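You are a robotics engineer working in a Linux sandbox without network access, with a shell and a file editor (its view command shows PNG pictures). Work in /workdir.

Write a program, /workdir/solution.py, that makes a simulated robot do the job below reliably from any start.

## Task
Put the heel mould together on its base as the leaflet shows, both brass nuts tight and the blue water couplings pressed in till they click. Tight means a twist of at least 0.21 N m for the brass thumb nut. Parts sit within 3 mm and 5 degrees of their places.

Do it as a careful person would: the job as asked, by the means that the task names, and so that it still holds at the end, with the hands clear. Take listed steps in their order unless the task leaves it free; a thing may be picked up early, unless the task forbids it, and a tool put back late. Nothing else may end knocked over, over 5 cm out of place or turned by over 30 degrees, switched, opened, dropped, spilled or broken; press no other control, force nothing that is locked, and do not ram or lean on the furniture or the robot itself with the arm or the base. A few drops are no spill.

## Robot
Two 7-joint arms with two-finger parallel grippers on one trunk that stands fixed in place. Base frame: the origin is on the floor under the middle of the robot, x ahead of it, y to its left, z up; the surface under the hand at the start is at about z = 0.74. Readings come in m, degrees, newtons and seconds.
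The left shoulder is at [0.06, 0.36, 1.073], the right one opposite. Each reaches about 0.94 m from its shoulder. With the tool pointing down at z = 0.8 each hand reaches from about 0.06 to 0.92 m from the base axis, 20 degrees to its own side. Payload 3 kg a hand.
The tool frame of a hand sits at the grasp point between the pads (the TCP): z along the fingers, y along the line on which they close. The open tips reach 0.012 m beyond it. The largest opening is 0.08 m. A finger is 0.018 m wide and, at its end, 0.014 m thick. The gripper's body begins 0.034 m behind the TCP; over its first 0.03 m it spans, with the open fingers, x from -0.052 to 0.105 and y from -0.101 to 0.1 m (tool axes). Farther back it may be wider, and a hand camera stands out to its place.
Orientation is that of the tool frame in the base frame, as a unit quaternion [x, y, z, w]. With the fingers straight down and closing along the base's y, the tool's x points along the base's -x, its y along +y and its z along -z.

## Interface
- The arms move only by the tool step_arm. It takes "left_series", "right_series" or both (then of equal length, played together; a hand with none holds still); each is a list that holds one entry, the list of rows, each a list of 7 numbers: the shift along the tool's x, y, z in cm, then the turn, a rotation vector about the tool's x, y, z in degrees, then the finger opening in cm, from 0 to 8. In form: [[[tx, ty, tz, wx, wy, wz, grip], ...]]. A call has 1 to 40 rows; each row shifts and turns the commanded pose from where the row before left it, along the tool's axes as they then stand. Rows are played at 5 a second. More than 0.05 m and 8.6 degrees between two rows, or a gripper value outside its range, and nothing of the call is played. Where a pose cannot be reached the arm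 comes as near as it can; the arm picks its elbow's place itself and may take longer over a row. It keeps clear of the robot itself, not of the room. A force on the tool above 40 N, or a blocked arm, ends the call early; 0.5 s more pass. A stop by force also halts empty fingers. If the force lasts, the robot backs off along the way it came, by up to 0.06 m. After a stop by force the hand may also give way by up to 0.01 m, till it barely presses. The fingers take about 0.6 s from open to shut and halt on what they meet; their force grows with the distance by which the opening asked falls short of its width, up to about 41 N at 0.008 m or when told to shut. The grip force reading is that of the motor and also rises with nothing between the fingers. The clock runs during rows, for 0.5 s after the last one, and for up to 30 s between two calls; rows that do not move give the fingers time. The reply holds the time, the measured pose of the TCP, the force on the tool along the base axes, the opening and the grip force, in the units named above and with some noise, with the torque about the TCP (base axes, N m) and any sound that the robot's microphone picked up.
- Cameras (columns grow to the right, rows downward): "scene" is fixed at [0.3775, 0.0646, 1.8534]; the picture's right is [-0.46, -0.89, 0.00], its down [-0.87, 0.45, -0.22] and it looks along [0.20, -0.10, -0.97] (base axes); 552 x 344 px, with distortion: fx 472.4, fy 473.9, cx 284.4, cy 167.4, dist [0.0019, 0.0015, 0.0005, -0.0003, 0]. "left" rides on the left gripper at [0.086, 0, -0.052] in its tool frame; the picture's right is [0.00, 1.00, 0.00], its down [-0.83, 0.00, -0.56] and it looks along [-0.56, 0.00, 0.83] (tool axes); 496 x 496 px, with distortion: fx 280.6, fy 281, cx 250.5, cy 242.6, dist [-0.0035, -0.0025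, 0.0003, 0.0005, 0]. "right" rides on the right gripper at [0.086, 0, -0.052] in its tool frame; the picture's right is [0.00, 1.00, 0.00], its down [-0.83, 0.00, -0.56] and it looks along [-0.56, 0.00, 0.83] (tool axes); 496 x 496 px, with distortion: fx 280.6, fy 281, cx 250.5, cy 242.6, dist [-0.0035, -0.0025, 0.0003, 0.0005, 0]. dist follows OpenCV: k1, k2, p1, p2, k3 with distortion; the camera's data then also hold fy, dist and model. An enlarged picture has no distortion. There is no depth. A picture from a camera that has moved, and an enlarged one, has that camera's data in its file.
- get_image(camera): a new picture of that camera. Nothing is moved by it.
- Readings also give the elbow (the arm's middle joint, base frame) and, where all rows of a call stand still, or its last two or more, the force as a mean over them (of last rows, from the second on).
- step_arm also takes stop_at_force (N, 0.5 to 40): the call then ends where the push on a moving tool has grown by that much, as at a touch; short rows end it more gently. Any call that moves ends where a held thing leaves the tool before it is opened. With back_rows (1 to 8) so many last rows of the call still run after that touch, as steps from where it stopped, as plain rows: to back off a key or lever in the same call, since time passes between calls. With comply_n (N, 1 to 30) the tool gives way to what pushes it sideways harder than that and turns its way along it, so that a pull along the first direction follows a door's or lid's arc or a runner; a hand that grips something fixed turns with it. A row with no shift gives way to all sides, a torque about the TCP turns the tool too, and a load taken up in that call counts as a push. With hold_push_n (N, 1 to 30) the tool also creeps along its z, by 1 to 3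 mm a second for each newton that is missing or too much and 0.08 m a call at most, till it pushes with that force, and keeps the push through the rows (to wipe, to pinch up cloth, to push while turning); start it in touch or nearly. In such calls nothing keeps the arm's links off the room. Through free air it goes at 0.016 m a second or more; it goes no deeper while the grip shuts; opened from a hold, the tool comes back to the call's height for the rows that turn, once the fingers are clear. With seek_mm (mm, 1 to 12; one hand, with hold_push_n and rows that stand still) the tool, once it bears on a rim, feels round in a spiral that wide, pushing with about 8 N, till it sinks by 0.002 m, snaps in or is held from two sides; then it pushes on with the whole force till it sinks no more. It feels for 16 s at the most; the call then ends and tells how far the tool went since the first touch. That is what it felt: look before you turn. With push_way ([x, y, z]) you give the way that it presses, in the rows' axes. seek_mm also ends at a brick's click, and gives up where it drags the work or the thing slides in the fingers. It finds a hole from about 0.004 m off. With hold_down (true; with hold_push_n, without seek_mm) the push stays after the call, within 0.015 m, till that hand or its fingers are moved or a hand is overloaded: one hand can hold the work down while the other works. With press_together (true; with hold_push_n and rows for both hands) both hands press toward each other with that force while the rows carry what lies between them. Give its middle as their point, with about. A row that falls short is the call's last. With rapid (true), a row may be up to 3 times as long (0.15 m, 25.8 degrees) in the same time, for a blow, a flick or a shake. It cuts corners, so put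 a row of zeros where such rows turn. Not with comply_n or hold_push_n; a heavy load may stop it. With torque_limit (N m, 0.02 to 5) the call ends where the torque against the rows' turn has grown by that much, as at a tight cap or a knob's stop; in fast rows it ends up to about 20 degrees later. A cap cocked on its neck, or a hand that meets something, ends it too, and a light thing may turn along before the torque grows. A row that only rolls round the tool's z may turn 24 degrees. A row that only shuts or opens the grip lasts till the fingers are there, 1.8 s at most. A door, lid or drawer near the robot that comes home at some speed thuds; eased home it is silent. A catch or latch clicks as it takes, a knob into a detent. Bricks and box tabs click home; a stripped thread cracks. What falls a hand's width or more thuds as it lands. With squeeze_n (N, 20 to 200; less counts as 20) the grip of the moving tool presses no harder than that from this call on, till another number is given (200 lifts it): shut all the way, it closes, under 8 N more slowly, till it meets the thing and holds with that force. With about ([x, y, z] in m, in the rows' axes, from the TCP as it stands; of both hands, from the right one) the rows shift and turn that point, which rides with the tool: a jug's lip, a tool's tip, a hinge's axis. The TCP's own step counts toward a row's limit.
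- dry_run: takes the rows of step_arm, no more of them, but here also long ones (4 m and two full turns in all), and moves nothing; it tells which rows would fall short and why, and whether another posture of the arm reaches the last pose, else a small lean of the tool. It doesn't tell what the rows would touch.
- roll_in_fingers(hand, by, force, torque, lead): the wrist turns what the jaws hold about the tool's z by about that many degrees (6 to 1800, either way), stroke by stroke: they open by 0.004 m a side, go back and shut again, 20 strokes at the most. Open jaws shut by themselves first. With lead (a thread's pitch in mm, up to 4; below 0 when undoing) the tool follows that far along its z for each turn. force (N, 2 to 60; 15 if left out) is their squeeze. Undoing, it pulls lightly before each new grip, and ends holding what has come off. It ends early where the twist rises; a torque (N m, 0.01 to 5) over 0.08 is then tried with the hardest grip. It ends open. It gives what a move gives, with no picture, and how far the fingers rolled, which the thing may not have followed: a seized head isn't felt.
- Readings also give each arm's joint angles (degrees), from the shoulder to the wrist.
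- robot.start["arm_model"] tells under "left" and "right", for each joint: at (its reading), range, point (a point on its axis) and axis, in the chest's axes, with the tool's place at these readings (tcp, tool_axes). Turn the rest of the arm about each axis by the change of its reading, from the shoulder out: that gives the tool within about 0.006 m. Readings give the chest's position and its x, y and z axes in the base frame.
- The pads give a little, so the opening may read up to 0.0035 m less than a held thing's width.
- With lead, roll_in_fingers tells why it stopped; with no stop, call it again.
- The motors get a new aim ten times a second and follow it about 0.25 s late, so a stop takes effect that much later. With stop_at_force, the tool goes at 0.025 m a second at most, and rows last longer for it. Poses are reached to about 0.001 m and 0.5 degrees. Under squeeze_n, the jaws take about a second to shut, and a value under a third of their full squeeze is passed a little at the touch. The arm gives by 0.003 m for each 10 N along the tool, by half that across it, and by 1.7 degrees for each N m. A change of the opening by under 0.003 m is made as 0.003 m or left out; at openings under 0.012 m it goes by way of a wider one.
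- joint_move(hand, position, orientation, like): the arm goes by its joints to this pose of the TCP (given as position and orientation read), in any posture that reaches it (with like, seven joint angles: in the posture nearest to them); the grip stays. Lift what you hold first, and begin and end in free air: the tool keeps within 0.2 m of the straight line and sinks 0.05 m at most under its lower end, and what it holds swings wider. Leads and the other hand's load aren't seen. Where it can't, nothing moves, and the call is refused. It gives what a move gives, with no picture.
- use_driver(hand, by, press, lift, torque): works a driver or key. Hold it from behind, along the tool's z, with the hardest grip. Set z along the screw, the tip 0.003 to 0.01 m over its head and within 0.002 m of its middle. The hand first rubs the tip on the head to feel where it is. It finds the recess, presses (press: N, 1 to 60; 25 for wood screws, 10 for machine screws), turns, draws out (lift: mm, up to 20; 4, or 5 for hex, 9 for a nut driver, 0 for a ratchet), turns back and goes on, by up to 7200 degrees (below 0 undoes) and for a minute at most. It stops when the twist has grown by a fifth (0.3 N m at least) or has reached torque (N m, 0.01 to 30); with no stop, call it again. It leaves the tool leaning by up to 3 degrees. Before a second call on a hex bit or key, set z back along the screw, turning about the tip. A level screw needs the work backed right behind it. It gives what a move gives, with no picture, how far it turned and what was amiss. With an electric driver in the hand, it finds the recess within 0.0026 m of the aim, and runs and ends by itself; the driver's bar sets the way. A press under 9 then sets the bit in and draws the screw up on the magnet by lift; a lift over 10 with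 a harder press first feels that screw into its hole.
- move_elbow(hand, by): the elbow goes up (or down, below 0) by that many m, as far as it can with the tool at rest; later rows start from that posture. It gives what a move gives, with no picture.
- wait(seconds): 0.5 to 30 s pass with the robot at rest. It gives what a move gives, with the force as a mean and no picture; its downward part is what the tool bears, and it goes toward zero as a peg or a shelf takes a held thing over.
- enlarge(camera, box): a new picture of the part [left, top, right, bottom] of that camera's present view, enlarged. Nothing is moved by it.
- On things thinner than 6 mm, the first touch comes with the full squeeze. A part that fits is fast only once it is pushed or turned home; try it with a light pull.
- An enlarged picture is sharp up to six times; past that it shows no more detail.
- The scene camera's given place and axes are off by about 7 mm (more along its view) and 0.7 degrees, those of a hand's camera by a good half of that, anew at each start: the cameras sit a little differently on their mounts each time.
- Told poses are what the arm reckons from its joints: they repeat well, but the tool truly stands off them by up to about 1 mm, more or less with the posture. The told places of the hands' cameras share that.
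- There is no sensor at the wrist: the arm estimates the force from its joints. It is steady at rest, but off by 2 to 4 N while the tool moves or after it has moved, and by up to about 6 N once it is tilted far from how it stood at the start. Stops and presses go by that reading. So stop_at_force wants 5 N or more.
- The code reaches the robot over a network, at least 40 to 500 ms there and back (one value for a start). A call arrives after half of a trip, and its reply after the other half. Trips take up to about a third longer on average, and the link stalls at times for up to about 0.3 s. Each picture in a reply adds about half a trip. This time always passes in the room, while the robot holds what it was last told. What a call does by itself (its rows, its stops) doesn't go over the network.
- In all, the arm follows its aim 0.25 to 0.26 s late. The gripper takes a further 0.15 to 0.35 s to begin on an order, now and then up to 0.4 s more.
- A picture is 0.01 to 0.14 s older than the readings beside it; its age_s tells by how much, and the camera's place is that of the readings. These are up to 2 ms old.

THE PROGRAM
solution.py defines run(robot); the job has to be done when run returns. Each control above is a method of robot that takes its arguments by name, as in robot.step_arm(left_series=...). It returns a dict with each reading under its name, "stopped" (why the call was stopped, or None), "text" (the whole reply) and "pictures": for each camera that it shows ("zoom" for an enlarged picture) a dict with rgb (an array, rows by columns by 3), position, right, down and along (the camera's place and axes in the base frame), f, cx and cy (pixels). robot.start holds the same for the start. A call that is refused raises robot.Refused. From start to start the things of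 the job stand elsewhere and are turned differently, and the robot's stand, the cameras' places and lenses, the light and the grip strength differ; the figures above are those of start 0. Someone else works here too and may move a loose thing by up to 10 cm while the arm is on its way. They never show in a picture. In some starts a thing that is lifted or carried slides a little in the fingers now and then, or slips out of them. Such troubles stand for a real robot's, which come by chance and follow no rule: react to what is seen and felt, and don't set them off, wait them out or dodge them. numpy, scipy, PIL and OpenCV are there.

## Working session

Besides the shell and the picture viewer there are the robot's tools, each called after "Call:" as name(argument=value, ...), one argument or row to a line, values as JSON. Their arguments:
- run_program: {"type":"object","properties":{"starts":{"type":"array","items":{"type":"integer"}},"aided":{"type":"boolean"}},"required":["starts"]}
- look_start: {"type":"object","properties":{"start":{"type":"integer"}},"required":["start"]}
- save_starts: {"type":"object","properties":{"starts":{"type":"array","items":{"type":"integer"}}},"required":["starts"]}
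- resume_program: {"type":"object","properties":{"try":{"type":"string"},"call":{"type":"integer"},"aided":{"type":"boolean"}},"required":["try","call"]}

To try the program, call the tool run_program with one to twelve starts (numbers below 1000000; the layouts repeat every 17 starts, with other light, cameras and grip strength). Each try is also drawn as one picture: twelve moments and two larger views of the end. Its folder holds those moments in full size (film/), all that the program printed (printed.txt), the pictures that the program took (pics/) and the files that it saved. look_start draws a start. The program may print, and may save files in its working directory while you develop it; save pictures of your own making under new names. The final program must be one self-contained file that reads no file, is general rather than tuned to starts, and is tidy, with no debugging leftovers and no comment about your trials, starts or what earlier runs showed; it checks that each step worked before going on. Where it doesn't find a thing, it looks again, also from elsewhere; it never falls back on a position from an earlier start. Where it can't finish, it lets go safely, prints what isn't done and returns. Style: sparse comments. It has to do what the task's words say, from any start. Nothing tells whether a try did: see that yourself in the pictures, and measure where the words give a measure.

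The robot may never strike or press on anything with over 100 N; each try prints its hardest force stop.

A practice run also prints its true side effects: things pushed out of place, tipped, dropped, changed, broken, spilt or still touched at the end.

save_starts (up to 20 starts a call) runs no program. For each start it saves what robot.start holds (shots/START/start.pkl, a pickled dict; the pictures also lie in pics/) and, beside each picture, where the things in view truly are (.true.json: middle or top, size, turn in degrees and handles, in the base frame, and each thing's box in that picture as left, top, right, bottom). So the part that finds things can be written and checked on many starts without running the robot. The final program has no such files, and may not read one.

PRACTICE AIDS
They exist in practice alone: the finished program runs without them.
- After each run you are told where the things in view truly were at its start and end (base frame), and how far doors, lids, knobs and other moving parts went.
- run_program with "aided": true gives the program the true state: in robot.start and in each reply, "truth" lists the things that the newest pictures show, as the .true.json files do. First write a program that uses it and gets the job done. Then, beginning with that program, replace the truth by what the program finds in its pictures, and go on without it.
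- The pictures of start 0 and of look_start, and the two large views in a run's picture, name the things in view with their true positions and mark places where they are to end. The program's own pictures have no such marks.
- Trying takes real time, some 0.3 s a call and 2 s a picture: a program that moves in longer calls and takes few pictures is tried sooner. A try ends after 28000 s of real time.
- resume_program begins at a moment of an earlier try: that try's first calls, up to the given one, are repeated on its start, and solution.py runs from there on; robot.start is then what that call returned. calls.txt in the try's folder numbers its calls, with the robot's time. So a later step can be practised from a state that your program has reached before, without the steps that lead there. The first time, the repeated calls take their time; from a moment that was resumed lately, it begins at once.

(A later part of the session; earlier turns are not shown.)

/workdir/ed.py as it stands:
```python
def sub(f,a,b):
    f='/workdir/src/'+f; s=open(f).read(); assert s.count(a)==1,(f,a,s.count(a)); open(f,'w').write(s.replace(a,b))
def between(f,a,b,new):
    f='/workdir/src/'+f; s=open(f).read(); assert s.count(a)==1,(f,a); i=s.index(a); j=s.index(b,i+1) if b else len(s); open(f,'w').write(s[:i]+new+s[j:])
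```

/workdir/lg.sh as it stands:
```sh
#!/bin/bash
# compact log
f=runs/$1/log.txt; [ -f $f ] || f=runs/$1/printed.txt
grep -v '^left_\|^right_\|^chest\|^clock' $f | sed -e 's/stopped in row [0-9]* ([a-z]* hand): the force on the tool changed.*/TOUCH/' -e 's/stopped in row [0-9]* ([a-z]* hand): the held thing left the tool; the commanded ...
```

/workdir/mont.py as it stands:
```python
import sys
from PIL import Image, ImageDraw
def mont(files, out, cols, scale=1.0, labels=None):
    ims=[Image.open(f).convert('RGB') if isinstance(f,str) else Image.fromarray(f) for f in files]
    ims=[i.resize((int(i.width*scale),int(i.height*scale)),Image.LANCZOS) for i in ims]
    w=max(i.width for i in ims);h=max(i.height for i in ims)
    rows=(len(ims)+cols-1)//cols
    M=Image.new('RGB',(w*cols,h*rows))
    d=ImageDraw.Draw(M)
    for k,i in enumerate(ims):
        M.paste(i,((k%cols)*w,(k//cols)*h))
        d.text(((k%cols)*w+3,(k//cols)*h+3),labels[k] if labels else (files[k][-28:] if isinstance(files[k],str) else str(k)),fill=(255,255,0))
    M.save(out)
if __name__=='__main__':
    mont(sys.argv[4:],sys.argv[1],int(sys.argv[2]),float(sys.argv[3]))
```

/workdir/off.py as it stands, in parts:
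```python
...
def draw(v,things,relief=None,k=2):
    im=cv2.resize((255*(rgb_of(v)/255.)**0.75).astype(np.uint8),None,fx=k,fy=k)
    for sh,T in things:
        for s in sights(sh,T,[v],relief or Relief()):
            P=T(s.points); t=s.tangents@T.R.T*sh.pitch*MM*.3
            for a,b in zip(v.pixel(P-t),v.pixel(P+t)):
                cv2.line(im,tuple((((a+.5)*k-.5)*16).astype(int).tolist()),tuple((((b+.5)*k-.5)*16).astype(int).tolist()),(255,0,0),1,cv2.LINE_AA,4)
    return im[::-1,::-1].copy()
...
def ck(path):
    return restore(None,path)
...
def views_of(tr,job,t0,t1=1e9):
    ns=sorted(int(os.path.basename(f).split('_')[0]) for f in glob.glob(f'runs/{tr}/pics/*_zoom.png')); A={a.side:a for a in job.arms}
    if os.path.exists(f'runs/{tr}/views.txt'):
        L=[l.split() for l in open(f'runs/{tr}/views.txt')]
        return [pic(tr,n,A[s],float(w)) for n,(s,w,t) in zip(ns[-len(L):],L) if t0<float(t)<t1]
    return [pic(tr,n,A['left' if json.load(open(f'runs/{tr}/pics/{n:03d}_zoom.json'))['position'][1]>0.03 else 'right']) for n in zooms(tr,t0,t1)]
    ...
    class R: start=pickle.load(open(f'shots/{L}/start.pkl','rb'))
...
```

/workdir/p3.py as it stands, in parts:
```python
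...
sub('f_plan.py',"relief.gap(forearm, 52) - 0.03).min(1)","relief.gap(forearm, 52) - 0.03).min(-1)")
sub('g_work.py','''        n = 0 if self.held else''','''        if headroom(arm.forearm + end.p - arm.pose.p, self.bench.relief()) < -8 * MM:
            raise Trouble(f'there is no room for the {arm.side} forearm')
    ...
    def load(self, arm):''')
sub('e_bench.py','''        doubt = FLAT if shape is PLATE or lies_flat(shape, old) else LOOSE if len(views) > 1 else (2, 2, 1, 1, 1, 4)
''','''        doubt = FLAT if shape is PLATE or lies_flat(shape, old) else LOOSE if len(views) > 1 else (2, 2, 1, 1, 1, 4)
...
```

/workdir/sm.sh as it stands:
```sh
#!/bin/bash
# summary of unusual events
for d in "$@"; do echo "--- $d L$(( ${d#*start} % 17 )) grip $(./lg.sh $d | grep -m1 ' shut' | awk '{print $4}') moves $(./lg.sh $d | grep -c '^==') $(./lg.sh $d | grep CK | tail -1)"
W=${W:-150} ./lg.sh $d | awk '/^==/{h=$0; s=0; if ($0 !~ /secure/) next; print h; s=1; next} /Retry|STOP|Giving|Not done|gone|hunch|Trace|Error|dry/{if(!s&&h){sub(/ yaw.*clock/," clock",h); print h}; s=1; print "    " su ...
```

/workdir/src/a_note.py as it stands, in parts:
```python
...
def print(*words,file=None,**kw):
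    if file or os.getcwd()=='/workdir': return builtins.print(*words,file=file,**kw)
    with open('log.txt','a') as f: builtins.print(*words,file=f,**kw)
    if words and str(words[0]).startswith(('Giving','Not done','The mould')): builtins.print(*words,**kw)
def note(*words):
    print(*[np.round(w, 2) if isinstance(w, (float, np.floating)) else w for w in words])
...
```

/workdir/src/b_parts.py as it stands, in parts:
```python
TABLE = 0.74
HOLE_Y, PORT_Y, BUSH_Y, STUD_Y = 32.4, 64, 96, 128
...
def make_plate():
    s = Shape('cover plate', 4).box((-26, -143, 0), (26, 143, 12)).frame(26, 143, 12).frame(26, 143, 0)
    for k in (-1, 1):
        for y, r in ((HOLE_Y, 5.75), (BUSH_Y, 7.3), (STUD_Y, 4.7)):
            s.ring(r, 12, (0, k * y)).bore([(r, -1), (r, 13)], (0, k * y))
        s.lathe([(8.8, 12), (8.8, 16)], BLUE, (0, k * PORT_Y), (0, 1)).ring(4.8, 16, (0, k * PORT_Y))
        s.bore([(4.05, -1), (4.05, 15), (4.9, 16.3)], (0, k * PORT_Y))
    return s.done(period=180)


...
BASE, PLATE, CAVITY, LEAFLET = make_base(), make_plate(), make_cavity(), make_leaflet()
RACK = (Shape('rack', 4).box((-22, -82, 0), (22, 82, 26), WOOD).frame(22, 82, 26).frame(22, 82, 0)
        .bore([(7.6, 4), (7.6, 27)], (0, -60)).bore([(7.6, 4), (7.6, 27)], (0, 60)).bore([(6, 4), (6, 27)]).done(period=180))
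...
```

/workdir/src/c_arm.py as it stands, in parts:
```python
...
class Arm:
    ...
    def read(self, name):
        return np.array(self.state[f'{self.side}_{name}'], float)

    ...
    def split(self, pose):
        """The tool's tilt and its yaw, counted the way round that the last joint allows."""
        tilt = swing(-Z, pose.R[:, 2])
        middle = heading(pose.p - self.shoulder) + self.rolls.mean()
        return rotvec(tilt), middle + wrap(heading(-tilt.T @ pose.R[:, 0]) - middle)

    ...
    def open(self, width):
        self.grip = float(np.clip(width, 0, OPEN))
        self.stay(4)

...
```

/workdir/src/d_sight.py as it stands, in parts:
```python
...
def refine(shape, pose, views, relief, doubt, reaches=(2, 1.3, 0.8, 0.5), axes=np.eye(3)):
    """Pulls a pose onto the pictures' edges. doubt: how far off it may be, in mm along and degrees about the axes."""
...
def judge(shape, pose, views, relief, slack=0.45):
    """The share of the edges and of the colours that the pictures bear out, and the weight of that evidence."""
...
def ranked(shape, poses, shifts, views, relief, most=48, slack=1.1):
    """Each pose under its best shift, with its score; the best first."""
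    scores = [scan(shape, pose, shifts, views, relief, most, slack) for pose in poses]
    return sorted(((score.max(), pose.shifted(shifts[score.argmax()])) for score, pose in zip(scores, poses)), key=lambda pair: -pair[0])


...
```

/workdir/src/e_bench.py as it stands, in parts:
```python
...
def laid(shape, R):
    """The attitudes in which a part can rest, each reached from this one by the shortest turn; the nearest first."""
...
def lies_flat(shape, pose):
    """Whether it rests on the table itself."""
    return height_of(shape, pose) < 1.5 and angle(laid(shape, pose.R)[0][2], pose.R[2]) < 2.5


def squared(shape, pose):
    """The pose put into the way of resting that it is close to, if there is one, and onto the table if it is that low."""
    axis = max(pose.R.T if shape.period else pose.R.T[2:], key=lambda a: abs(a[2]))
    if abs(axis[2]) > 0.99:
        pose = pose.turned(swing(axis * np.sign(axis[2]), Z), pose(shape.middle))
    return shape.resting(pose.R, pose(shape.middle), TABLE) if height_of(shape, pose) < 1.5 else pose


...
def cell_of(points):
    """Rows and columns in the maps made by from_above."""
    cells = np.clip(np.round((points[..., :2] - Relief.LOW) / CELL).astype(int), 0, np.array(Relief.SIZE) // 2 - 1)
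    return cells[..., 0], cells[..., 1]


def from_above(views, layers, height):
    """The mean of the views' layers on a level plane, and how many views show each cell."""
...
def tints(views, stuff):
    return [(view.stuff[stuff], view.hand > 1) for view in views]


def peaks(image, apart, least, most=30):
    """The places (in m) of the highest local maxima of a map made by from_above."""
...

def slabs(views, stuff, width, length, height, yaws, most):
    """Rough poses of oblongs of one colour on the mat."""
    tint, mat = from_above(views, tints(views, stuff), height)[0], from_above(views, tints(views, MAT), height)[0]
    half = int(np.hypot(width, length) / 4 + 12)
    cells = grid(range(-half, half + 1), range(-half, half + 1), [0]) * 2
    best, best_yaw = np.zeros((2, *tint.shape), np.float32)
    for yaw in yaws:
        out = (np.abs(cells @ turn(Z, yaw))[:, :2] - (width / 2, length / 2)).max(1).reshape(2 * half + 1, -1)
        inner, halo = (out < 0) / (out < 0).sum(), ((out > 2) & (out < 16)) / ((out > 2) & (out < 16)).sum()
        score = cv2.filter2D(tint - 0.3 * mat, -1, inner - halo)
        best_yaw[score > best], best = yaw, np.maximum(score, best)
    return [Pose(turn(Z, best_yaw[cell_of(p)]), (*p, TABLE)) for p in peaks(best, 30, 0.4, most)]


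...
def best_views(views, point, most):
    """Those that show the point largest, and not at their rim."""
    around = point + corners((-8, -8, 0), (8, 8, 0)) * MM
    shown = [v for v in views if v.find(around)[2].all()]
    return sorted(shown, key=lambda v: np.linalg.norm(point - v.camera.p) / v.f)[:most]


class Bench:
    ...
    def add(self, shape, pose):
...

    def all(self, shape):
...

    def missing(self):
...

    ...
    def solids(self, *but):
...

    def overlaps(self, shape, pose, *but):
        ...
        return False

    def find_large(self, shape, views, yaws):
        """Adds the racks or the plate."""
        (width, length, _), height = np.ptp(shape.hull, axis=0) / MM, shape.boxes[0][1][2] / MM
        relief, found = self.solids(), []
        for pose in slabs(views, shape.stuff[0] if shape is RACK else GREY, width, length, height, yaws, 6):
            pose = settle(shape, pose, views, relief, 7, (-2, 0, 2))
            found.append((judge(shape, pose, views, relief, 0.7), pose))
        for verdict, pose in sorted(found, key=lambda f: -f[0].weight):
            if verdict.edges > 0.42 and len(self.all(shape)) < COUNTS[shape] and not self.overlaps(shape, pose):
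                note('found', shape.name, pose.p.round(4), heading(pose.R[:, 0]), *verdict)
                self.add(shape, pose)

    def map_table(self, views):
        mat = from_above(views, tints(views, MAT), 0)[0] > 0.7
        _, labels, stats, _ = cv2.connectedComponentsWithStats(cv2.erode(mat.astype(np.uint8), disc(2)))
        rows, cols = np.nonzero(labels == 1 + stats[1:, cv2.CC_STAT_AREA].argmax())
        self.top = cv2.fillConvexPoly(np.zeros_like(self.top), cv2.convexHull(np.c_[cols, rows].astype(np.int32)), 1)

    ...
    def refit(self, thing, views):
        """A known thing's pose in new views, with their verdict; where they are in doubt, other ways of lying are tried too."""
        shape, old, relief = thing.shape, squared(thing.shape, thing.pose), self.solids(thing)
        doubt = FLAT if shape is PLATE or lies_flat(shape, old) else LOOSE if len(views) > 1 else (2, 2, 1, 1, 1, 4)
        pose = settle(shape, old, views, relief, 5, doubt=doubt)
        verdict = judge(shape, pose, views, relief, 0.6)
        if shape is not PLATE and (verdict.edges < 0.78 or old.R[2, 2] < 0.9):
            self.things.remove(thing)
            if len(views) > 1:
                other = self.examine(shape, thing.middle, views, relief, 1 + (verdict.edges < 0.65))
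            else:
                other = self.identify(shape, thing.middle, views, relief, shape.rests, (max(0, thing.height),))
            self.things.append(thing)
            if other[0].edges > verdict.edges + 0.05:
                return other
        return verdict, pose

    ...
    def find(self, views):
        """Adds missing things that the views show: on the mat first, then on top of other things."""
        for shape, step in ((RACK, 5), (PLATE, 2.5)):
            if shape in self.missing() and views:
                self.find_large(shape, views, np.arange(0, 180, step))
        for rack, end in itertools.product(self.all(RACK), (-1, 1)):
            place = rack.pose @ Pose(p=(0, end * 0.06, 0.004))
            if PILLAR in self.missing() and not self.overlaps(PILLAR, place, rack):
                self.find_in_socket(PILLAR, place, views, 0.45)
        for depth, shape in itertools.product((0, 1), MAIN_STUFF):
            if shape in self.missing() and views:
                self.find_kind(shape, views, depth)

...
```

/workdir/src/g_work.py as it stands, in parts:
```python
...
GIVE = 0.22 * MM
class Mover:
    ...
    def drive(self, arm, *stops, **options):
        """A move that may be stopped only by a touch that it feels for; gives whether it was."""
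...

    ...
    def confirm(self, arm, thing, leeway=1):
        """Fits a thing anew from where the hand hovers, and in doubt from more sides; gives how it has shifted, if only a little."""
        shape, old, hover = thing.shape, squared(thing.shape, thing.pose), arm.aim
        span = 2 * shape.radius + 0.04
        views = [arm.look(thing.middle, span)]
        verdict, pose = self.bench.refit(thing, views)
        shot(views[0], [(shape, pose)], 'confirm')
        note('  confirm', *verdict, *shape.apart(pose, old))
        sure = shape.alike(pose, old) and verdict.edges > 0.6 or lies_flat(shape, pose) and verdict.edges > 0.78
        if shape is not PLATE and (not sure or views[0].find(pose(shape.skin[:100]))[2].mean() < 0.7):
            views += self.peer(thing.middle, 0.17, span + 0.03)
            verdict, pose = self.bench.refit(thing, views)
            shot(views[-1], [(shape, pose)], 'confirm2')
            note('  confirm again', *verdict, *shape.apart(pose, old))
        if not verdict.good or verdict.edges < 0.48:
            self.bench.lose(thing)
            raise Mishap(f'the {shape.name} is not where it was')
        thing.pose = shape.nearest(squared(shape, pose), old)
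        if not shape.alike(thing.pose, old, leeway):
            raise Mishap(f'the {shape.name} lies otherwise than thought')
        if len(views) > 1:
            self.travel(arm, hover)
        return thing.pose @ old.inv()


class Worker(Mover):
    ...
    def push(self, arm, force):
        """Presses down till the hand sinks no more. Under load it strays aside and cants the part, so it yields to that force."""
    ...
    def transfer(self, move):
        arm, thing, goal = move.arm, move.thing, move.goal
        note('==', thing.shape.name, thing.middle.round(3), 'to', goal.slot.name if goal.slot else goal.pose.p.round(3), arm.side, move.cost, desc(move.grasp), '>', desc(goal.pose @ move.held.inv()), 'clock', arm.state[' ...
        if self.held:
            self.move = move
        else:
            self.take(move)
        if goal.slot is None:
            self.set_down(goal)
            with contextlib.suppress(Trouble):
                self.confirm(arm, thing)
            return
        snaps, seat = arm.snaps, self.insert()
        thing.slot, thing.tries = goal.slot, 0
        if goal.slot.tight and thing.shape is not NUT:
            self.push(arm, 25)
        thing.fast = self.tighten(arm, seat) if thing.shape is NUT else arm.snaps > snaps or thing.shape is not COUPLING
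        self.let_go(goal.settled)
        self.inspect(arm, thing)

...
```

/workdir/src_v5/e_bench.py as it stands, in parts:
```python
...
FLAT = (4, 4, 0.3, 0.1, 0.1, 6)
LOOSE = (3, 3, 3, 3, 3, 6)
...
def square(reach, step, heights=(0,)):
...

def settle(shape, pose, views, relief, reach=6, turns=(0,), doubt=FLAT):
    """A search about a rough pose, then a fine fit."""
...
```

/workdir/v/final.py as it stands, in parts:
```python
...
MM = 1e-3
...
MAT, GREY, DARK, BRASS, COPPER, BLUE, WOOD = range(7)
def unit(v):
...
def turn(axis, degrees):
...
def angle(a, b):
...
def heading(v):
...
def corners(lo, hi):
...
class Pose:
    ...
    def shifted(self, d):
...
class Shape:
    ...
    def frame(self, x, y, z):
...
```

```bash
cd /workdir && W=135 ./lg.sh 032_start102 | awk '/^CK ck_0/{p=1} /^==/{p=1} p' | grep -v '^CK\|  no \|socket\|review\|short\|elbow\| lower' | head -90
```

```text
== locking block [0.7 0.085 0.761] to [0.356 0.04 0.74 ] left 2.78 yaw -31 lean 15 z 45.6 > yaw -61 lean 15 z 45.6 clock 107.7
 s001 confirm 0.89 0.99 15.24 0.76 0.17
 shut 53.7 54.0 32.9
 s002 in hand 0.94 1 [-0.5 0.5 0. ] [0.1 -0.2 -0.1]
 s003 confirm 0.9 0.99 15.76 0.42 0.27
== core pin [0.717 -0.062 0.758] to [0.514 0.004 0.74 ] right 1.34 yaw 105 lean 0 z 20.4 > yaw 0 lean -0 z 20.4 clock 181.4
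 s004 confirm 0.89 0.98 9.73 0.68 0.01
 shut 14.9 15.8 33.4
 s005 in hand 0.87 2 [-0.2 -1.5 0.2] [-0. -0. -0.]
 s006 confirm 0.93 0.96 10.01 0.71 0.01
== pull left 0.08 yaw 180 lean 30 z 17.8 0.05
 s007 confirm 0.82 0.99 19.48 0.49 0.04
 pulled [0.9 -0.7 1.9] [6.4 0. 6.1] None
found cover plate [0.7311 0.0115 0.7401] 0.21 0.69 1.0 20.55
== cover plate [0.731 0.011 0.748] to [0.322 -0.242 0.74 ] left 4.0 yaw -90 lean 0 z 16.8 > yaw -60 lean 0 z 16.8 clock 265.8
 s008 confirm 0.85 0.98 21.86 0.82 0.01
 shut 51.8 52.0 33.4
 STOP SLIP 0.0 [0.535 -0.109 0.88 ] 
Retrying: the cover plate slipped out
gone cavity block [0.55 -0.226 0.766]
gone seat core [0.526 -0.121 0.749]
gone thumb nut [0.432 -0.034 0.749]
gone core pin [0.514 0.005 0.758]
found cavity block [0.5169 -0.2395 0.766 ] 0 0.52 0.99 7.32 0.28 0
 no cavity block [0.4859 0.0287 0.766 ] 0 0.22 0.99 0.88 0.52 0
 no cavity block [0.7728 -0.5777 0.766 ] 0 0.3 0.5 -1.99 0.52 0
 no cavity block [0.5325 -0.3865 0.766 ] 0 0.25 0.5 -3.59 0.49 0
 no seat core [0.5847 -0.3878 0.7482] 0 0.13 0.45 -7.3 0.12 0
 no seat core [0.5497 -0.3996 0.7483] 0 0.21 0.25 -7.78 0.11 0
found thumb nut [0.4005 -0.058 0.7495] 0 0.53 0.95 4.76 0.0 0
 no thumb nut [0.5447 -0.4211 0.7495] 0 0.35 0.26 -4.28 0.24 0
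 no core pin [0.5075 -0.5215 0.758 ] 0 0.24 0.82 -0.24 0.41 0
 no core pin [0.5055 -0.5615 0.7581] 0 0.25 0.75 -0.6 0.33 0
 no seat core [0.5017 -0.416 0.7483] 0 0.34 0.6 -0.41 0.14 1
 no seat core [0.5043 -0.3551 0.7642] 89 0.43 0.47 -0.87 0.14 1
 no seat core [0.5043 -0.3551 0.7642] 89 0.43 0.47 -0.87 0.14 1
 no seat core [0.5089 -0.414 0.7642] 90 0.26 0.51 -3.11 0.45 1
 no core pin [0.5025 -0.2929 0.7962] 91 0.48 0.77 1.03 0.2 1
 no core pin [0.5017 -0.2948 0.7917] 88 0.4 0.75 0.42 0.18 1
 no core pin [0.5028 -0.2617 0.8018] 91 0.55 0.55 0.36 0.36 1
gone seat core [0.465 -0.204 0.748]
gone cavity block [0.517 -0.24 0.766]
 no cavity block [0.5258 -0.0037 0.766 ] 179 0.32 0.98 2.72 0.12 0
 no cavity block [0.5648 -0.187 0.766 ] 0 0.23 0.96 1.16 0.39 0
 no cavity block [0.5559 -0.3392 0.766 ] 0 0.32 0.8 0.83 0.03 0
 no cavity block [0.5494 -0.4212 0.766 ] 0 0.29 0.5 -2.03 0.0 0
 no seat core [0.5431 -0.099 0.7482] 0 0.22 0.73 -1.7 0.34 0
 no seat core [0.5209 -0.0505 0.7483] 0 0.21 0.64 -3.2 0.29 0
 no seat core [0.6237 -0.3991 0.7483] 0 0.22 0.41 -5.82 0.09 0
 no cavity block [0.5454 -0.4172 0.7545] 89 0.29 0.88 0.51 0.06 1
 no cavity block [0.5482 -0.4101 0.7545] 90 0.26 0.9 0.37 0.04 1
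 no cavity block [0.5484 -0.3458 0.766 ] 0 0.46 0.5 0.08 0.21 1
 no seat core [0.3807 0.0209 0.7643] 90 0.3 0.48 -3.04 0.04 1
 no seat core [0.5078 -0.0223 0.7483] 0 0.16 0.58 -5.1 0.42 1
 no core pin [0.5274 -0.0342 0.748 ] 90 0.37 0.94 1.63 0.39 1
 no core pin [0.4429 -0.2027 0.748 ] 90 0.3 0.69 -1.01 0.04 1
 no core pin [0.4429 -0.2027 0.748 ] 90 0.3 0.69 -1.01 0.04 1
 no core pin [0.5062 -0.0573 0.748 ] 89 0.3 0.52 -1.98 0.42 1
 no core pin [0.4804 -0.0115 0.758 ] 0 0.22 0.37 -3.92 0.36 1
 no cavity block [0.4931 -0.0214 0.766 ] 0 0.34 0.95 2.19 0.39 0
 no cavity block [0.4944 -0.0061 0.7545] 89 0.34 0.98 2.08 0.26 0
 no cavity block [0.5205 -0.1238 0.7545] 90 0.33 0.87 1.33 0.37 0
 no cavity block [0.5427 -0.0798 0.766 ] 0 0.21 0.99 1.14 0.39 0
 no cavity block [0.5112 -0.0827 0.7545] 89 0.22 0.99 0.8 0.51 0
 no cavity block [0.5024 0.3164 0.766 ] 0 0.26 0.5 -1.94 0.0 0
 no core pin [0.5441 -0.1111 0.748 ] 90 0.44 0.85 1.81 0.44 0
 no cavity block [0.5093 -0.0468 0.7545] 89 0.16 0.84 -2.13 0.42 1
 no seat core [0.6141 0.2408 0.7642] 89 0.53 0.31 -0.74 0.39 1
 no seat core [0.5927 0.2631 0.7642] 89 0.32 0.22 -3.4 0.2 1
 no seat core [0.6146 0.1737 0.7642] 90 0.24 0.57 -3.44 0.26 1
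 no seat core [0.5527 -0.0985 0.7642] 90 0.15 0.58 -5.63 0.16 1
found core pin [0.6138 0.1744 0.748 ] 89 0.55 0.92 2.93 0.14 1
found core pin [0.6179 0.1218 0.7829] 88 0.54 0.86 2.33 0.12 1
 no core pin [0.6164 0.1438 0.7696] 89 0.41 0.95 1.57 0.15 1
 no core pin [0.6159 0.1514 0.7668] 90 0.4 0.94 1.43 0.11 1
 no core pin [0.6119 0.1747 0.747 ] 90 0.52 0.64 0.67 0.31 1
 no core pin [0.5494 -0.1116 0.748 ] 90 0.3 0.88 0.33 0.39 1
gone core pin [0.614 0.174 0.748]
 no cavity block [0.4801 0.2921 0.766 ] 0 0.38 0.94 3.11 0.23 0
 no cavity block [0.5272 0.0639 0.766 ] 0 0.28 0.98 2.13 0.19 0
 no cavity block [0.527 -0.1226 0.7671] 90 0.29 0.98 1.7 0.28 0
 no cavity block [0.4585 0.3121 0.766 ] 0 0.4 0.5 -0.51 0.02 0
 no seat core [0.6398 0.3581 0.7483] 0 0.27 0.81 0.18 0.92 0
 no seat core [0.5566 -0.0846 0.7482] 0 0.27 0.73 -0.84 0.34 0
 no seat core [0.5423 -0.1033 0.7483] 0 0.2 0.75 -2.09 0.2 0
 no core pin [0.5464 -0.1155 0.748 ] 90 0.37 0.84 1.03 0.53 0
 no core pin [0.5678 -0.0869 0.758 ] 0 0.16 0.76 -1.58 0.61 0
found cavity block [0.4472 0.3378 0.7545] 89 0.43 0.91 3.22 0.02 1
 no cavity block [0.4437 0.3434 0.7545] 89 0.38 0.96 3.02 0.02 1
 no cavity block [0.4647 0.2933 0.766 ] 0 0.36 0.95 2.54 0.17 1
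```

View /workdir/runs/032_start102/film.png

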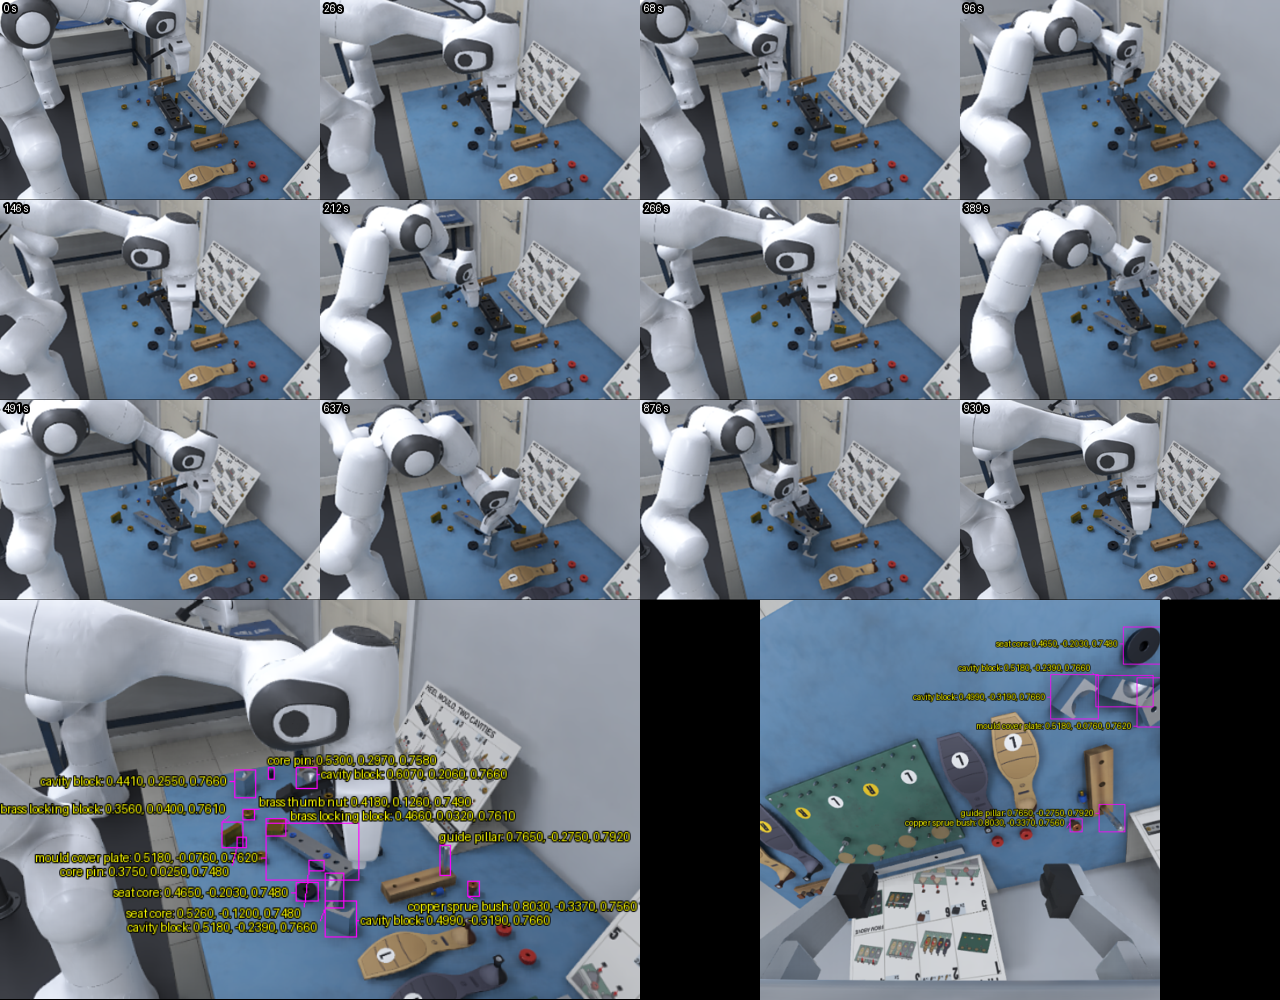

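```bash
cd /workdir && sed -n '30,80p' off.py; head -c 600 runs/032_start102/views.txt; ls runs/032_start102 | grep ck_ | sort -t_ -k2 -n | head -8; N=14 W=130 ./sm.sh 032_start{95,96,97,98,99,100,101}
```

```text
def crops(views,P,things,n=3,half=45,relief=None):
    out=[]
    for v in best_views(views,np.array(P),n):
        im=draw(v,things,relief,4); u=(495-v.pixel(np.array(P)))*4
        out.append(cv2.getRectSubPix(im,(half*8,half*8),(float(u[0]),float(u[1]))))
    return out
from PIL import Image
def ck(path):
    return restore(None,path)
def zooms(tr,t0,t1=1e9):
    ns=sorted(int(os.path.basename(f).split('_')[0]) for f in glob.glob(f'runs/{tr}/pics/*_zoom.png')); ts=[float(l.split()[1]) for l in open(f'runs/{tr}/calls.txt') if 'enlarge' in l][-len(ns):]
    return [n for n,t in zip(ns,ts) if t0<t<t1]
def pic(tr,n,arm,width=.08):
    p=json.load(open(f'runs/{tr}/pics/{n:03d}_zoom.json')); p['rgb']=np.array(Image.open(f'runs/{tr}/pics/{n:03d}_zoom.png').convert('RGB'))
    arm.state[arm.side+'_gripper_width']=width; return View(p,arm)
def views_of(tr,job,t0,t1=1e9):
    ns=sorted(int(os.path.basename(f).split('_')[0]) for f in glob.glob(f'runs/{tr}/pics/*_zoom.png')); A={a.side:a for a in job.arms}
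    if os.path.exists(f'runs/{tr}/views.txt'):
        L=[l.split() for l in open(f'runs/{tr}/views.txt')]
        return [pic(tr,n,A[s],float(w)) for n,(s,w,t) in zip(ns[-len(L):],L) if t0<float(t)<t1]
    return [pic(tr,n,A['left' if json.load(open(f'runs/{tr}/pics/{n:03d}_zoom.json'))['position'][1]>0.03 else 'right']) for n in zooms(tr,t0,t1)]
def replay(tr):
    "job with the survey's views (no detection yet) and the rough base"
    L=int(tr.split('start')[1])%17
    class R: start=pickle.load(open(f'shots/{L}/start.pkl','rb'))
    job=Job(R); ns=sorted(int(os.path.basename(f).split('_')[0]) for f in glob.glob(f'runs/{tr}/pics/*_zoom.png')); A={a.side:a for a in job.arms}
    for a in job.arms: a.cast=colour_cast(np.array(Image.open(f'runs/{tr}/pics/000_{a.side}.png').convert('RGB')))
    Ls=[l.split() for l in open(f'runs/{tr}/views.txt')]; views=[]; base=None; n0=0
    while base is None:
        two=[pic(tr,ns[n0+i],A['left']) for i in (0,1)]; views+=two; n0+=2
        for pose in slabs(views, DARK, 90, 300, 22, np.arange(-45, 46, 2.5), 3):
            pose = settle(BASE, pose, two, Relief.BARE, 8, (-2, 0, 2), LOOSE)
            if base is None and judge(BASE, pose, two, Relief.BARE, 1).good: base=Pose(turn(Z, heading(pose.R[:, 0])), (*pose.p[:2], TABLE))
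    views=[]; last=None
    for n,(s,w,t) in list(zip(ns,Ls))[n0:]:
        p=json.load(open(f'runs/{tr}/pics/{n:03d}_zoom.json'))
        views.append(pic(tr,n,A[s],float(w)))
        if s=='right' and len(views)>8 and all(v.arm.side=='right' and v.camera.p[2]<TABLE+.305 for v in views[-6:]) or len(views)>=40: break
    return job,views,base
def truth_of(L):
    truth={}
    for f in glob.glob(f'shots/{L}/pics/*.true.json'):
        for x in json.load(open(f))['things']: truth[tuple(x['centre'])]=x['name']
    return truth
def save_job(job,f):
    cwd=os.getcwd(); os.chdir(os.path.dirname(f)); job.arms[0].state['clock']=0.0; checkpoint(job); os.chdir(cwd)
ST0=pickle.load(open('/workdir/shots/0/start.pkl','rb'))
def fk(side,q):
    m=ST0['arm_model'][side]; T=Pose(p=ST0['chest position']); ax=[]
    for p,a,d in zip(m['point'],m['axis'],np.subtract(q,m['at'])):
        ax.append((T(p),T.R@a)); T=T@Pose().turned(turn(a,d),np.array(p))
left 0.0799 8.0
left 0.0799 8.0
left 0.0799 13.1
left 0.0799 13.1
left 0.0799 17.4
left 0.0799 17.4
left 0.0799 21.6
left 0.0799 21.6
left 0.0799 25.6
left 0.0799 25.6
left 0.0799 29.1
left 0.0799 29.1
left 0.0799 33.4
left 0.0799 33.4
left 0.0799 37.4
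left 0.0799 37.4
left 0.0799 42.1
left 0.0799 42.1
left 0.0799 48.8
left 0.0799 48.8
left 0.0799 54.3
left 0.0799 54.3
right 0.0799 66.9
right 0.0799 66.9
right 0.0799 71.2
right 0.0799 71.2
right 0.0799 75.3
right 0.0799 75.3
right 0.0799 79.2
right 0.0799 79.2
right 0.0799 82.7
right 0.0799 82.7
right 0.0799 86.9
right 0.0799 86.9
right 0.0799ck_181.4.pkl
ck_228.9.pkl
ck_256.5.pkl
ck_265.8.pkl
ck_285.8.pkl
ck_691.9.pkl
ck_725.6.pkl
ck_733.9.pkl
--- 032_start95 L10 grip 35.3 moves 29 CK ck_1668.9.pkl real 1977
== cavity block [0.532 -0.04 0.766] to cavity block at +18 mm right 0.37 clock 347.4
     STOP SLIP 0.04 [0.535 -0.041 0.816] 
    Retrying: the cavity block slipped out
== cavity block [0.757 -0.215 0.766] to cavity block at -18 mm right 1.08 clock 416.9
    Retrying: the grip on the cavity block failed
== cavity block [0.757 -0.215 0.766] to cavity block at +47 mm right 1.1 clock 476.1
    Retrying: the cavity block is not where it was
== thumb nut [0.793 0.296 0.75 ] to thumb nut at +128 mm left 0.06 clock 879.0
     STOP SLIP 0.0 [0.635 0.081 0.874] 
    Retrying: the thumb nut slipped out
== thumb nut [0.636 0.087 0.853] to [0.473 -0.06 0.755] left 0.97 clock 957.6
    Retrying: the thumb nut lies otherwise than thought
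--- 032_start96 L11 grip 43.1 moves 25 CK ck_1604.3.pkl real 1830
== sprue bush [0.521 -0.275 0.757] to sprue bush at -32 mm right 0.97 clock 1397.3
    Retrying: the sprue bush is not where it was
--- 032_start97 L12 grip 37.6 moves 28 CK ck_1790.9.pkl real 2034
== seat core [0.411 -0.082 0.748] to seat core at +32 mm left 1.23 clock 698.4
    Retrying: the seat core is not where it was
== secure sprue bush at -32 mm 1.23 0
== secure water coupling at +64 mm 0.94 0
--- 032_start98 L13 grip 35.4 moves 32 CK ck_1912.2.pkl real 2252
== cover plate [0.739 0.105 0.748] to [0.35 0.05 0.74] left 9.09 clock 91.7
     STOP stopped in row 21 (left hand): the force on the tool passed its limit at 40 N (the readings are from after the stop); the co
== core pin [0.623 0.379 0.758] to core pin at +32 mm left 1.86 clock 162.2
    Retrying: the core pin slipped out
== cavity block [0.48 -0.128 0.766] to cavity block at -47 mm right 0.92 clock 344.0
     STOP SLIP 0.01 [0.494 -0.116 0.879] heard: thud
    Retrying: the cavity block slipped out
== guide pillar [0.674 0.305 0.793] to guide pillar at +96 mm left 0.09 clock 654.3
     STOP SLIP 0.0 [0.522 0.171 0.908] 
    Retrying: the guide pillar slipped out
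    hunch guide pillar [0.494 0.132 0.752] -0.44
== guide pillar [0.493 0.134 0.756] to [0.414 -0.06 0.74 ] left 4.34 clock 835.
    hunch guide pillar [0.321 0.003 0.761] 3.37
    hunch guide pillar [0.41 -0.058 0.788] 2.12
--- 032_start99 L14 grip 41.9 moves 30 CK ck_1815.5.pkl real 2121
== thumb nut [0.527 0.263 0.749] to thumb nut at +128 mm left 0.93 clock 903.5
     STOP SLIP 0.0 [0.527 0.264 0.882] 
    Retrying: the thumb nut slipped out
== sprue bush [0.796 -0.149 0.757] to sprue bush at -32 mm right 0.46 clock 1446.9
     STOP SLIP 0.0 [0.734 -0.082 0.896] heard: thud
    Retrying: the sprue bush slipped out
== secure sprue bush at -32 mm 1.3 0
== secure water coupling at +64 mm 0.55 0
--- 032_start100 L15 grip 43.9 moves 27 CK ck_1609.7.pkl real 1916
== water coupling [0.405 -0.225 0.777] to [0.468 -0.034 0.775] right 1.96 clock 661.2
    Retrying: the water coupling lies otherwise than thought
== water coupling [0.469 -0.034 0.758] to water coupling at -64 mm left 0.86 clock 
     STOP stopped in row 3 (left hand): the force on the tool passed its limit at 40 N (the readings are from after the stop); the com
    Retrying: the left hand was stopped in row 3 (left hand): the force on the tool passed its limit at 40 N (the readings are from af
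== secure water coupling at -64 mm 0.0 0
--- 032_start101 L16 grip 38.1 moves 26 CK ck_1510.5.pkl real 1818
== water coupling [0.628 -0.146 0.749] to [0.433 0. 0.749] right 4.67 clock 1314.8
    Retrying: the water coupling is not where it was
== secure water coupling at -64 mm 3.28 0
```

```bash
cd /workdir && W=260 ./lg.sh 032_start98 | awk '/clock 91.7/{p=1} p{print; n++} n>11{exit}' | sed 's/(the readings.*measured one//'; echo; W=260 ./lg.sh 032_start100 | awk '/^== water coupling \[0.469/{p=1} p{print; n++} n>18{exit}'| sed 's/(the readings.*measured one//'; echo; W=140 ./lg.sh 032_start98 | awk '/clock 835/{p=1} p{print; n++} n>50{exit}' | grep -v '  no \|short' | head -30
```

```text
== cover plate [0.739 0.105 0.748] to [0.35 0.05 0.74] left 9.09 yaw -84 lean -8 z 19.8 > yaw -144 lean -8 z 19.8 clock 91.7
 elbow left 23.0
 elbow now 18.31 [0.2 -0.3 0.2]
 s001 confirm 0.9 0.98 23.42 0.38 0.07
 lower [-0.1 -0.1 -0.3] [0.6 0.6 2.3] None 
 shut 51.7 52.0 35.4
 s002 in hand 0.88 1 [-0.5 -0.2 -0.9] [0.1 -0. -0.1]
 STOP stopped in row 21 (left hand): the force on the tool passed its limit at 40 N  0.05 [0.366 0.06 0.76 ] 
 lower [1.1 -0.7 0.9] [0.3 2.1 -4. ] stopped in row 21 (left hand): the force on the tool passed its limit at 40 N  
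 s003 confirm 0.88 0.99 23.18 1.71 0.14
CK ck_162.2.pkl real 237
== core pin [0.623 0.379 0.758] to core pin at +32 mm left 1.86 yaw 0 lean 0 z 29.4 > yaw 29 lean 0 z 35.4 clock 162.2

== water coupling [0.469 -0.034 0.758] to water coupling at -64 mm left 0.86 yaw 30 lean 0 z 26.9 > yaw -60 lean -0 z 115.5 clock 1441.5
 elbow left 29.5
 elbow now 12.02 [-1.3 -1.1 0.7]
 s084 confirm 0.85 0.95 9.22 0.79 0.0
 lower [-0.1 0.6 -0.2] [-1. -0.9 -0.3] None 
 shut 15.7 16.99 44.7
 elbow left 23.7
 elbow now 19.99 [-0.6 0.4 0.6]
 s085 in hand 0.84 1 [0.8 0. 0. ] [0. 0. 0.]
 s086 host 0.7 [0.7 0.7 -0. ]
 lower [0.2 -0.5 -0.5] [-0.5 -1.1 0.5] None 
 lower [0.5 -0.2 4.8] [-0.5 -0.3 0.3] TOUCH
 HEARD heard: snap 1482.1
 push [-0.1 0.1 -5.4] [-8. 2.9 24.5] [0.27 0.19 0.08] None heard: snap
 STOP stopped in row 3 (left hand): the force on the tool passed its limit at 40 N  0.02 [0.636 0.019 0.847] 
Retrying: the left hand was stopped in row 3 (left hand): the force on the tool passed its limit at 40 N 
CK ck_1485.7.pkl real 1730
== secure water coupling at -64 mm 0.0 0
 unwind left True 37.91 [-138. 43. 130. 135. -32. 78. 28.]

== guide pillar [0.493 0.134 0.756] to [0.414 -0.06 0.74 ] left 4.34 yaw -130 lean 30 z 22.2 > yaw -145 lean -51 z 50.6 clock 835.3
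 s054 confirm 0.71 0.85 6.86 0.82 0.31
 lower [0.2 -0.2 0. ] [0.9 1.9 2.3] None 
 shut 13.3 13.97 34.9
 elbow left 21.13
 elbow now 16.82 [-0.3 0.4 0.8]
 s055 in hand 0.86 1 [-0.5 0.2 0.2] [-0. -0.1 0. ]
 lower [-0.8 -0.6 1. ] [-0.4 2.1 4.7] None 
 s056 confirm 0.89 0.5 6.34 2.1 0.02
CK ck_881.3.pkl real 997
 unwind left True 39.8 [-84. -45. 52. 135. 34. 79. -29.]
 socket guide pillar [0.667 -0.227 0.744] None None 0 0 -9
 socket guide pillar [0.559 -0.28 0.744] None None 0 0 -9
 socket guide pillar [0.675 0.305 0.745] None None 0 0 -9
 socket guide pillar [0.555 0.3 0.745] None None 0 0 -9
 no guide pillar [0.3213 0.0027 0.761 ] 90 0.41 0.99 3.2 0.0 1
 socket guide pillar [0.667 -0.227 0.744] None None 0 0 -9
 socket guide pillar [0.559 -0.28 0.744] None None 0 0 -9
 socket guide pillar [0.675 0.305 0.745] None None 0 0 -9
 socket guide pillar [0.555 0.3 0.745] None None 0 0 -9
 no guide pillar [0.6943 -0.465 0.7471] 90 0.35 0.91 2.13 0.48 0
 no guide pillar [0.5284 -0.4746 0.7471] 89 0.33 0.89 1.54 0.67 0
 no guide pillar [0.5433 -0.351 0.788 ] 0 0.27 0.92 0.54 0.26 1
 no guide pillar [0.8026 -0.4691 0.788 ] 0 0.2 0.92 -0.5 0.23 1
 no guide pillar [0.6866 -0.427 0.788 ] 0 0.15 0.92 -1.11 0.33 1
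hunch guide pillar [0.321 0.003 0.761] 3.37
 socket guide pillar [0.667 -0.227 0.744] None None 0 0 -9
 socket guide pillar [0.559 -0.28 0.744] None None 0 0 -9
 socket guide pillar [0.675 0.305 0.745] None None 0 0 -9
 socket guide pillar [0.555 0.3 0.745] None None 0 0 -9
```

```bash
cd /workdir && python3 - <<'E'
from ed import *
sub('g_work.py',"        if not verdict.good or verdict.edges < 0.48:","        if verdict.edges < (0.48 if verdict.good else 0.7):")
sub('g_work.py',"""            self.push(arm, 25)
""","""            self.push(arm, 25)
            self.drive(arm, *[arm.aim.shifted(GIVE * arm.read('ft_force')[2] * Z)] * 2)
            arm.aim = arm.pose
""")
sub('b_parts.py',""".frame(26, 143, 12).frame(26, 143, 0)
""",""".frame(26, 143, 12).frame(26, 143, 0)
    s.pieces = [corners((-26, y, 0), (26, y + 26, 12)) * MM for y in range(-143, 143, 26)]
""")
sub('e_bench.py',"    if abs(axis[2]) > 0.99:\n        pose = pose.turned","    if abs(axis[2]) > (0.9998 if shape is PLATE else 0.99):\n        pose = pose.turned")
sub('e_bench.py',"doubt = FLAT if shape is PLATE or lies_flat(shape, old) else","doubt = FLAT if lies_flat(shape, old) else")
sub('e_bench.py',"angle(laid(shape, pose.R)[0][2], pose.R[2]) < 2.5","angle(laid(shape, pose.R)[0][2], pose.R[2]) < (1 if shape is PLATE else 2.5)")
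between('e_bench.py',"    def find_large(self","    def map_table",'''    def find_large(self, shape, views, poses):
        """Adds the racks or the plate at those of the poses that the views bear out."""
        relief = self.solids()
        for verdict, pose in sorted(((judge(shape, pose, views, relief, 0.7), pose) for pose in poses), key=lambda f: -f[0].weight):
            note('  large', shape.name, pose.p.round(4), heading(pose.R[:, 0]), angle(pose.R[:, 2], Z), *verdict)
            if verdict.edges > 0.42 and shape in self.missing() and not self.overlaps(shape, pose):
                note('found', shape.name)
                self.add(shape, pose)

    def find_racks(self, views):
        poses = slabs(views, WOOD, 44, 164, 26, np.arange(0, 180, 5), 6) if RACK in self.missing() else ()
        self.find_large(RACK, views, [settle(RACK, pose, views, self.solids(), 7, (-2, 0, 2)) for pose in poses])

    def find_plate(self, views):
        """By its outline if it lies on the mat, by its two blue rings if it lies on other things."""
        if PLATE not in self.missing():
            return
        relief = self.solids()
        poses = [settle(PLATE, pose, views, relief, 7, (-2, 0, 2)) for pose in slabs(views, GREY, 52, 286, 12, np.arange(0, 180, 2.5), 6)]
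        for a, b in itertools.combinations(specks(views, BLUE), 2):
            if abs(np.linalg.norm(a - b) / MM - 2 * PORT_Y) < 10:
                y, near = unit(a - b), best_views(views, (a + b) / 2, 6)
                x = unit(np.cross(y, Z))
                rolled = [Pose(np.c_[x, y, np.cross(x, y)] @ turn(Y, roll), (a + b) / 2) @ Pose(p=-0.015 * Z) for roll in range(-48, 49, 8)]
                rough = ranked(PLATE, rolled, square(4, 2, range(-6, 7, 2)), near, relief, 150, 1.5)[0][1]
                poses.append(squared(PLATE, refine(PLATE, refine(PLATE, rough, near, relief, LOOSE, (4, 3)), views, relief, LOOSE)))
        self.find_large(PLATE, views, poses)

''')
sub('e_bench.py',"""        for shape, step in ((RACK, 5), (PLATE, 2.5)):
            if shape in self.missing() and views:
                self.find_large(shape, views, np.arange(0, 180, step))
""","""        self.find_racks(views)
        self.find_plate(views)
""")
sub('e_bench.py',"def slabs(views",'''def specks(views, stuff):
    """Points in space at which several views agree on a small patch of one colour."""
    heights, layers = np.arange(12, 150, 4), tints(views, stuff)
    maps = np.array([cv2.GaussianBlur(share * (count > 1.5), (0, 0), 3) for share, count in (from_above(views, layers, h) for h in heights)])
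    return [np.r_[p, TABLE + heights[maps[(..., *cell_of(p))].argmax()] * MM] for p in peaks(maps.max(0), 12, 0.3, 8)]


def slabs(views''')
E
cat > t5.py <<'E'
exec(open('off.py').read())
tr='032_start102'; job=ck(tr+'/ck_285.8.pkl'); B=job.bench
L=[l.split() for l in open(f'runs/{tr}/views.txt')]; print([float(l[2]) for l in L if 285<float(l[2])<420])
for t0,t1 in ((285.8,305),(305,345),(380,470)):
    views=views_of(tr,job,t0,t1); t=time.time(); print(len(views),np.round(specks(views,BLUE),3).tolist()); B.find_plate(views); print(time.time()-t)
    if B.all(PLATE):
        p=B.all(PLATE)[0]; print(p.middle,p.height); B.things.remove(p)
        if t0<300: cv2.imwrite('v/a.png',np.hstack([draw(v,[(PLATE,p.pose)]) for v in views[:2]])[...,::-1])
E
python3 t5.py
```

```text
[290.4, 300.5, 310.0, 316.8, 330.0, 342.1, 348.1, 358.8, 399.3, 411.9]
2 [[0.536, -0.14, 0.788], [0.496, -0.02, 0.768], [0.536, -0.194, 0.752]]
  large cover plate [ 0.5134 -0.082   0.7663] -162.61 13.58 0.85 0.99 24.94
found cover plate
  large cover plate [ 0.619  -0.0042  0.74  ] -0.19 0.0 0.77 0.5 2.29
  large cover plate [ 0.5328 -0.0866  0.7404] 22.97 0.02 0.24 0.69 -3.51
  large cover plate [ 0.8135 -0.7506  0.7401] 0.14 0.01 0.29 0.21 -6.52
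  large cover plate [ 0.5232 -0.3128  0.74  ] 160.12 0.02 0.14 0.54 -6.64
  large cover plate [ 0.5619 -0.2266  0.74  ] 152.16 0.0 0.13 0.47 -8.46
  large cover plate [ 0.6373 -0.525   0.74  ] 89.58 0.0 0.14 0.12 -19.81
1.9869203567504883
[ 0.51437177 -0.0804487   0.77410516] 0.0
4 [[0.532, -0.14, 0.788], [0.494, -0.02, 0.772]]
  large cover plate [ 0.5129 -0.0816  0.7669] -162.57 14.42 0.86 0.98 17.55
found cover plate
  large cover plate [ 0.4663 -0.083   0.7401] 1.93 0.02 0.13 0.8 -3.43
  large cover plate [ 0.4716 -0.2614  0.74  ] -2.74 0.0 0.11 0.72 -3.92
  large cover plate [ 0.4661 -0.1841  0.7399] 0.41 0.0 0.11 0.75 -4.6
  large cover plate [ 0.6164 -0.0149  0.74  ] -0.02 0.01 0.08 0.08 -6.93
2.5015945434570312
[ 0.51405987 -0.07992813  0.77461761] 0.0
15 [[0.508, 0.164, 0.752], [0.494, -0.018, 0.772]]
  large cover plate [0.8552 0.0752 0.7402] -0.3 0.02 0.76 0.98 13.23
found cover plate
  large cover plate [ 0.8516 -0.0663  0.74  ] 0.03 0.0 0.45 0.99 4.79
  large cover plate [0.9894 0.0752 0.74  ] 0.66 0.01 0.73 0.7 4.2
  large cover plate [0.8648 0.3944 0.7401] 90.57 0.02 0.15 0.96 -0.43
  large cover plate [0.6166 0.0145 0.7398] 0.43 0.04 0.5 0.07 -2.57
  large cover plate [0.9828 0.5094 0.74  ] 0.02 0.0 0.06 0.95 -4.03
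5.887908697128296
[0.8552211  0.07520415 0.74820085] 0.152756711105706
```

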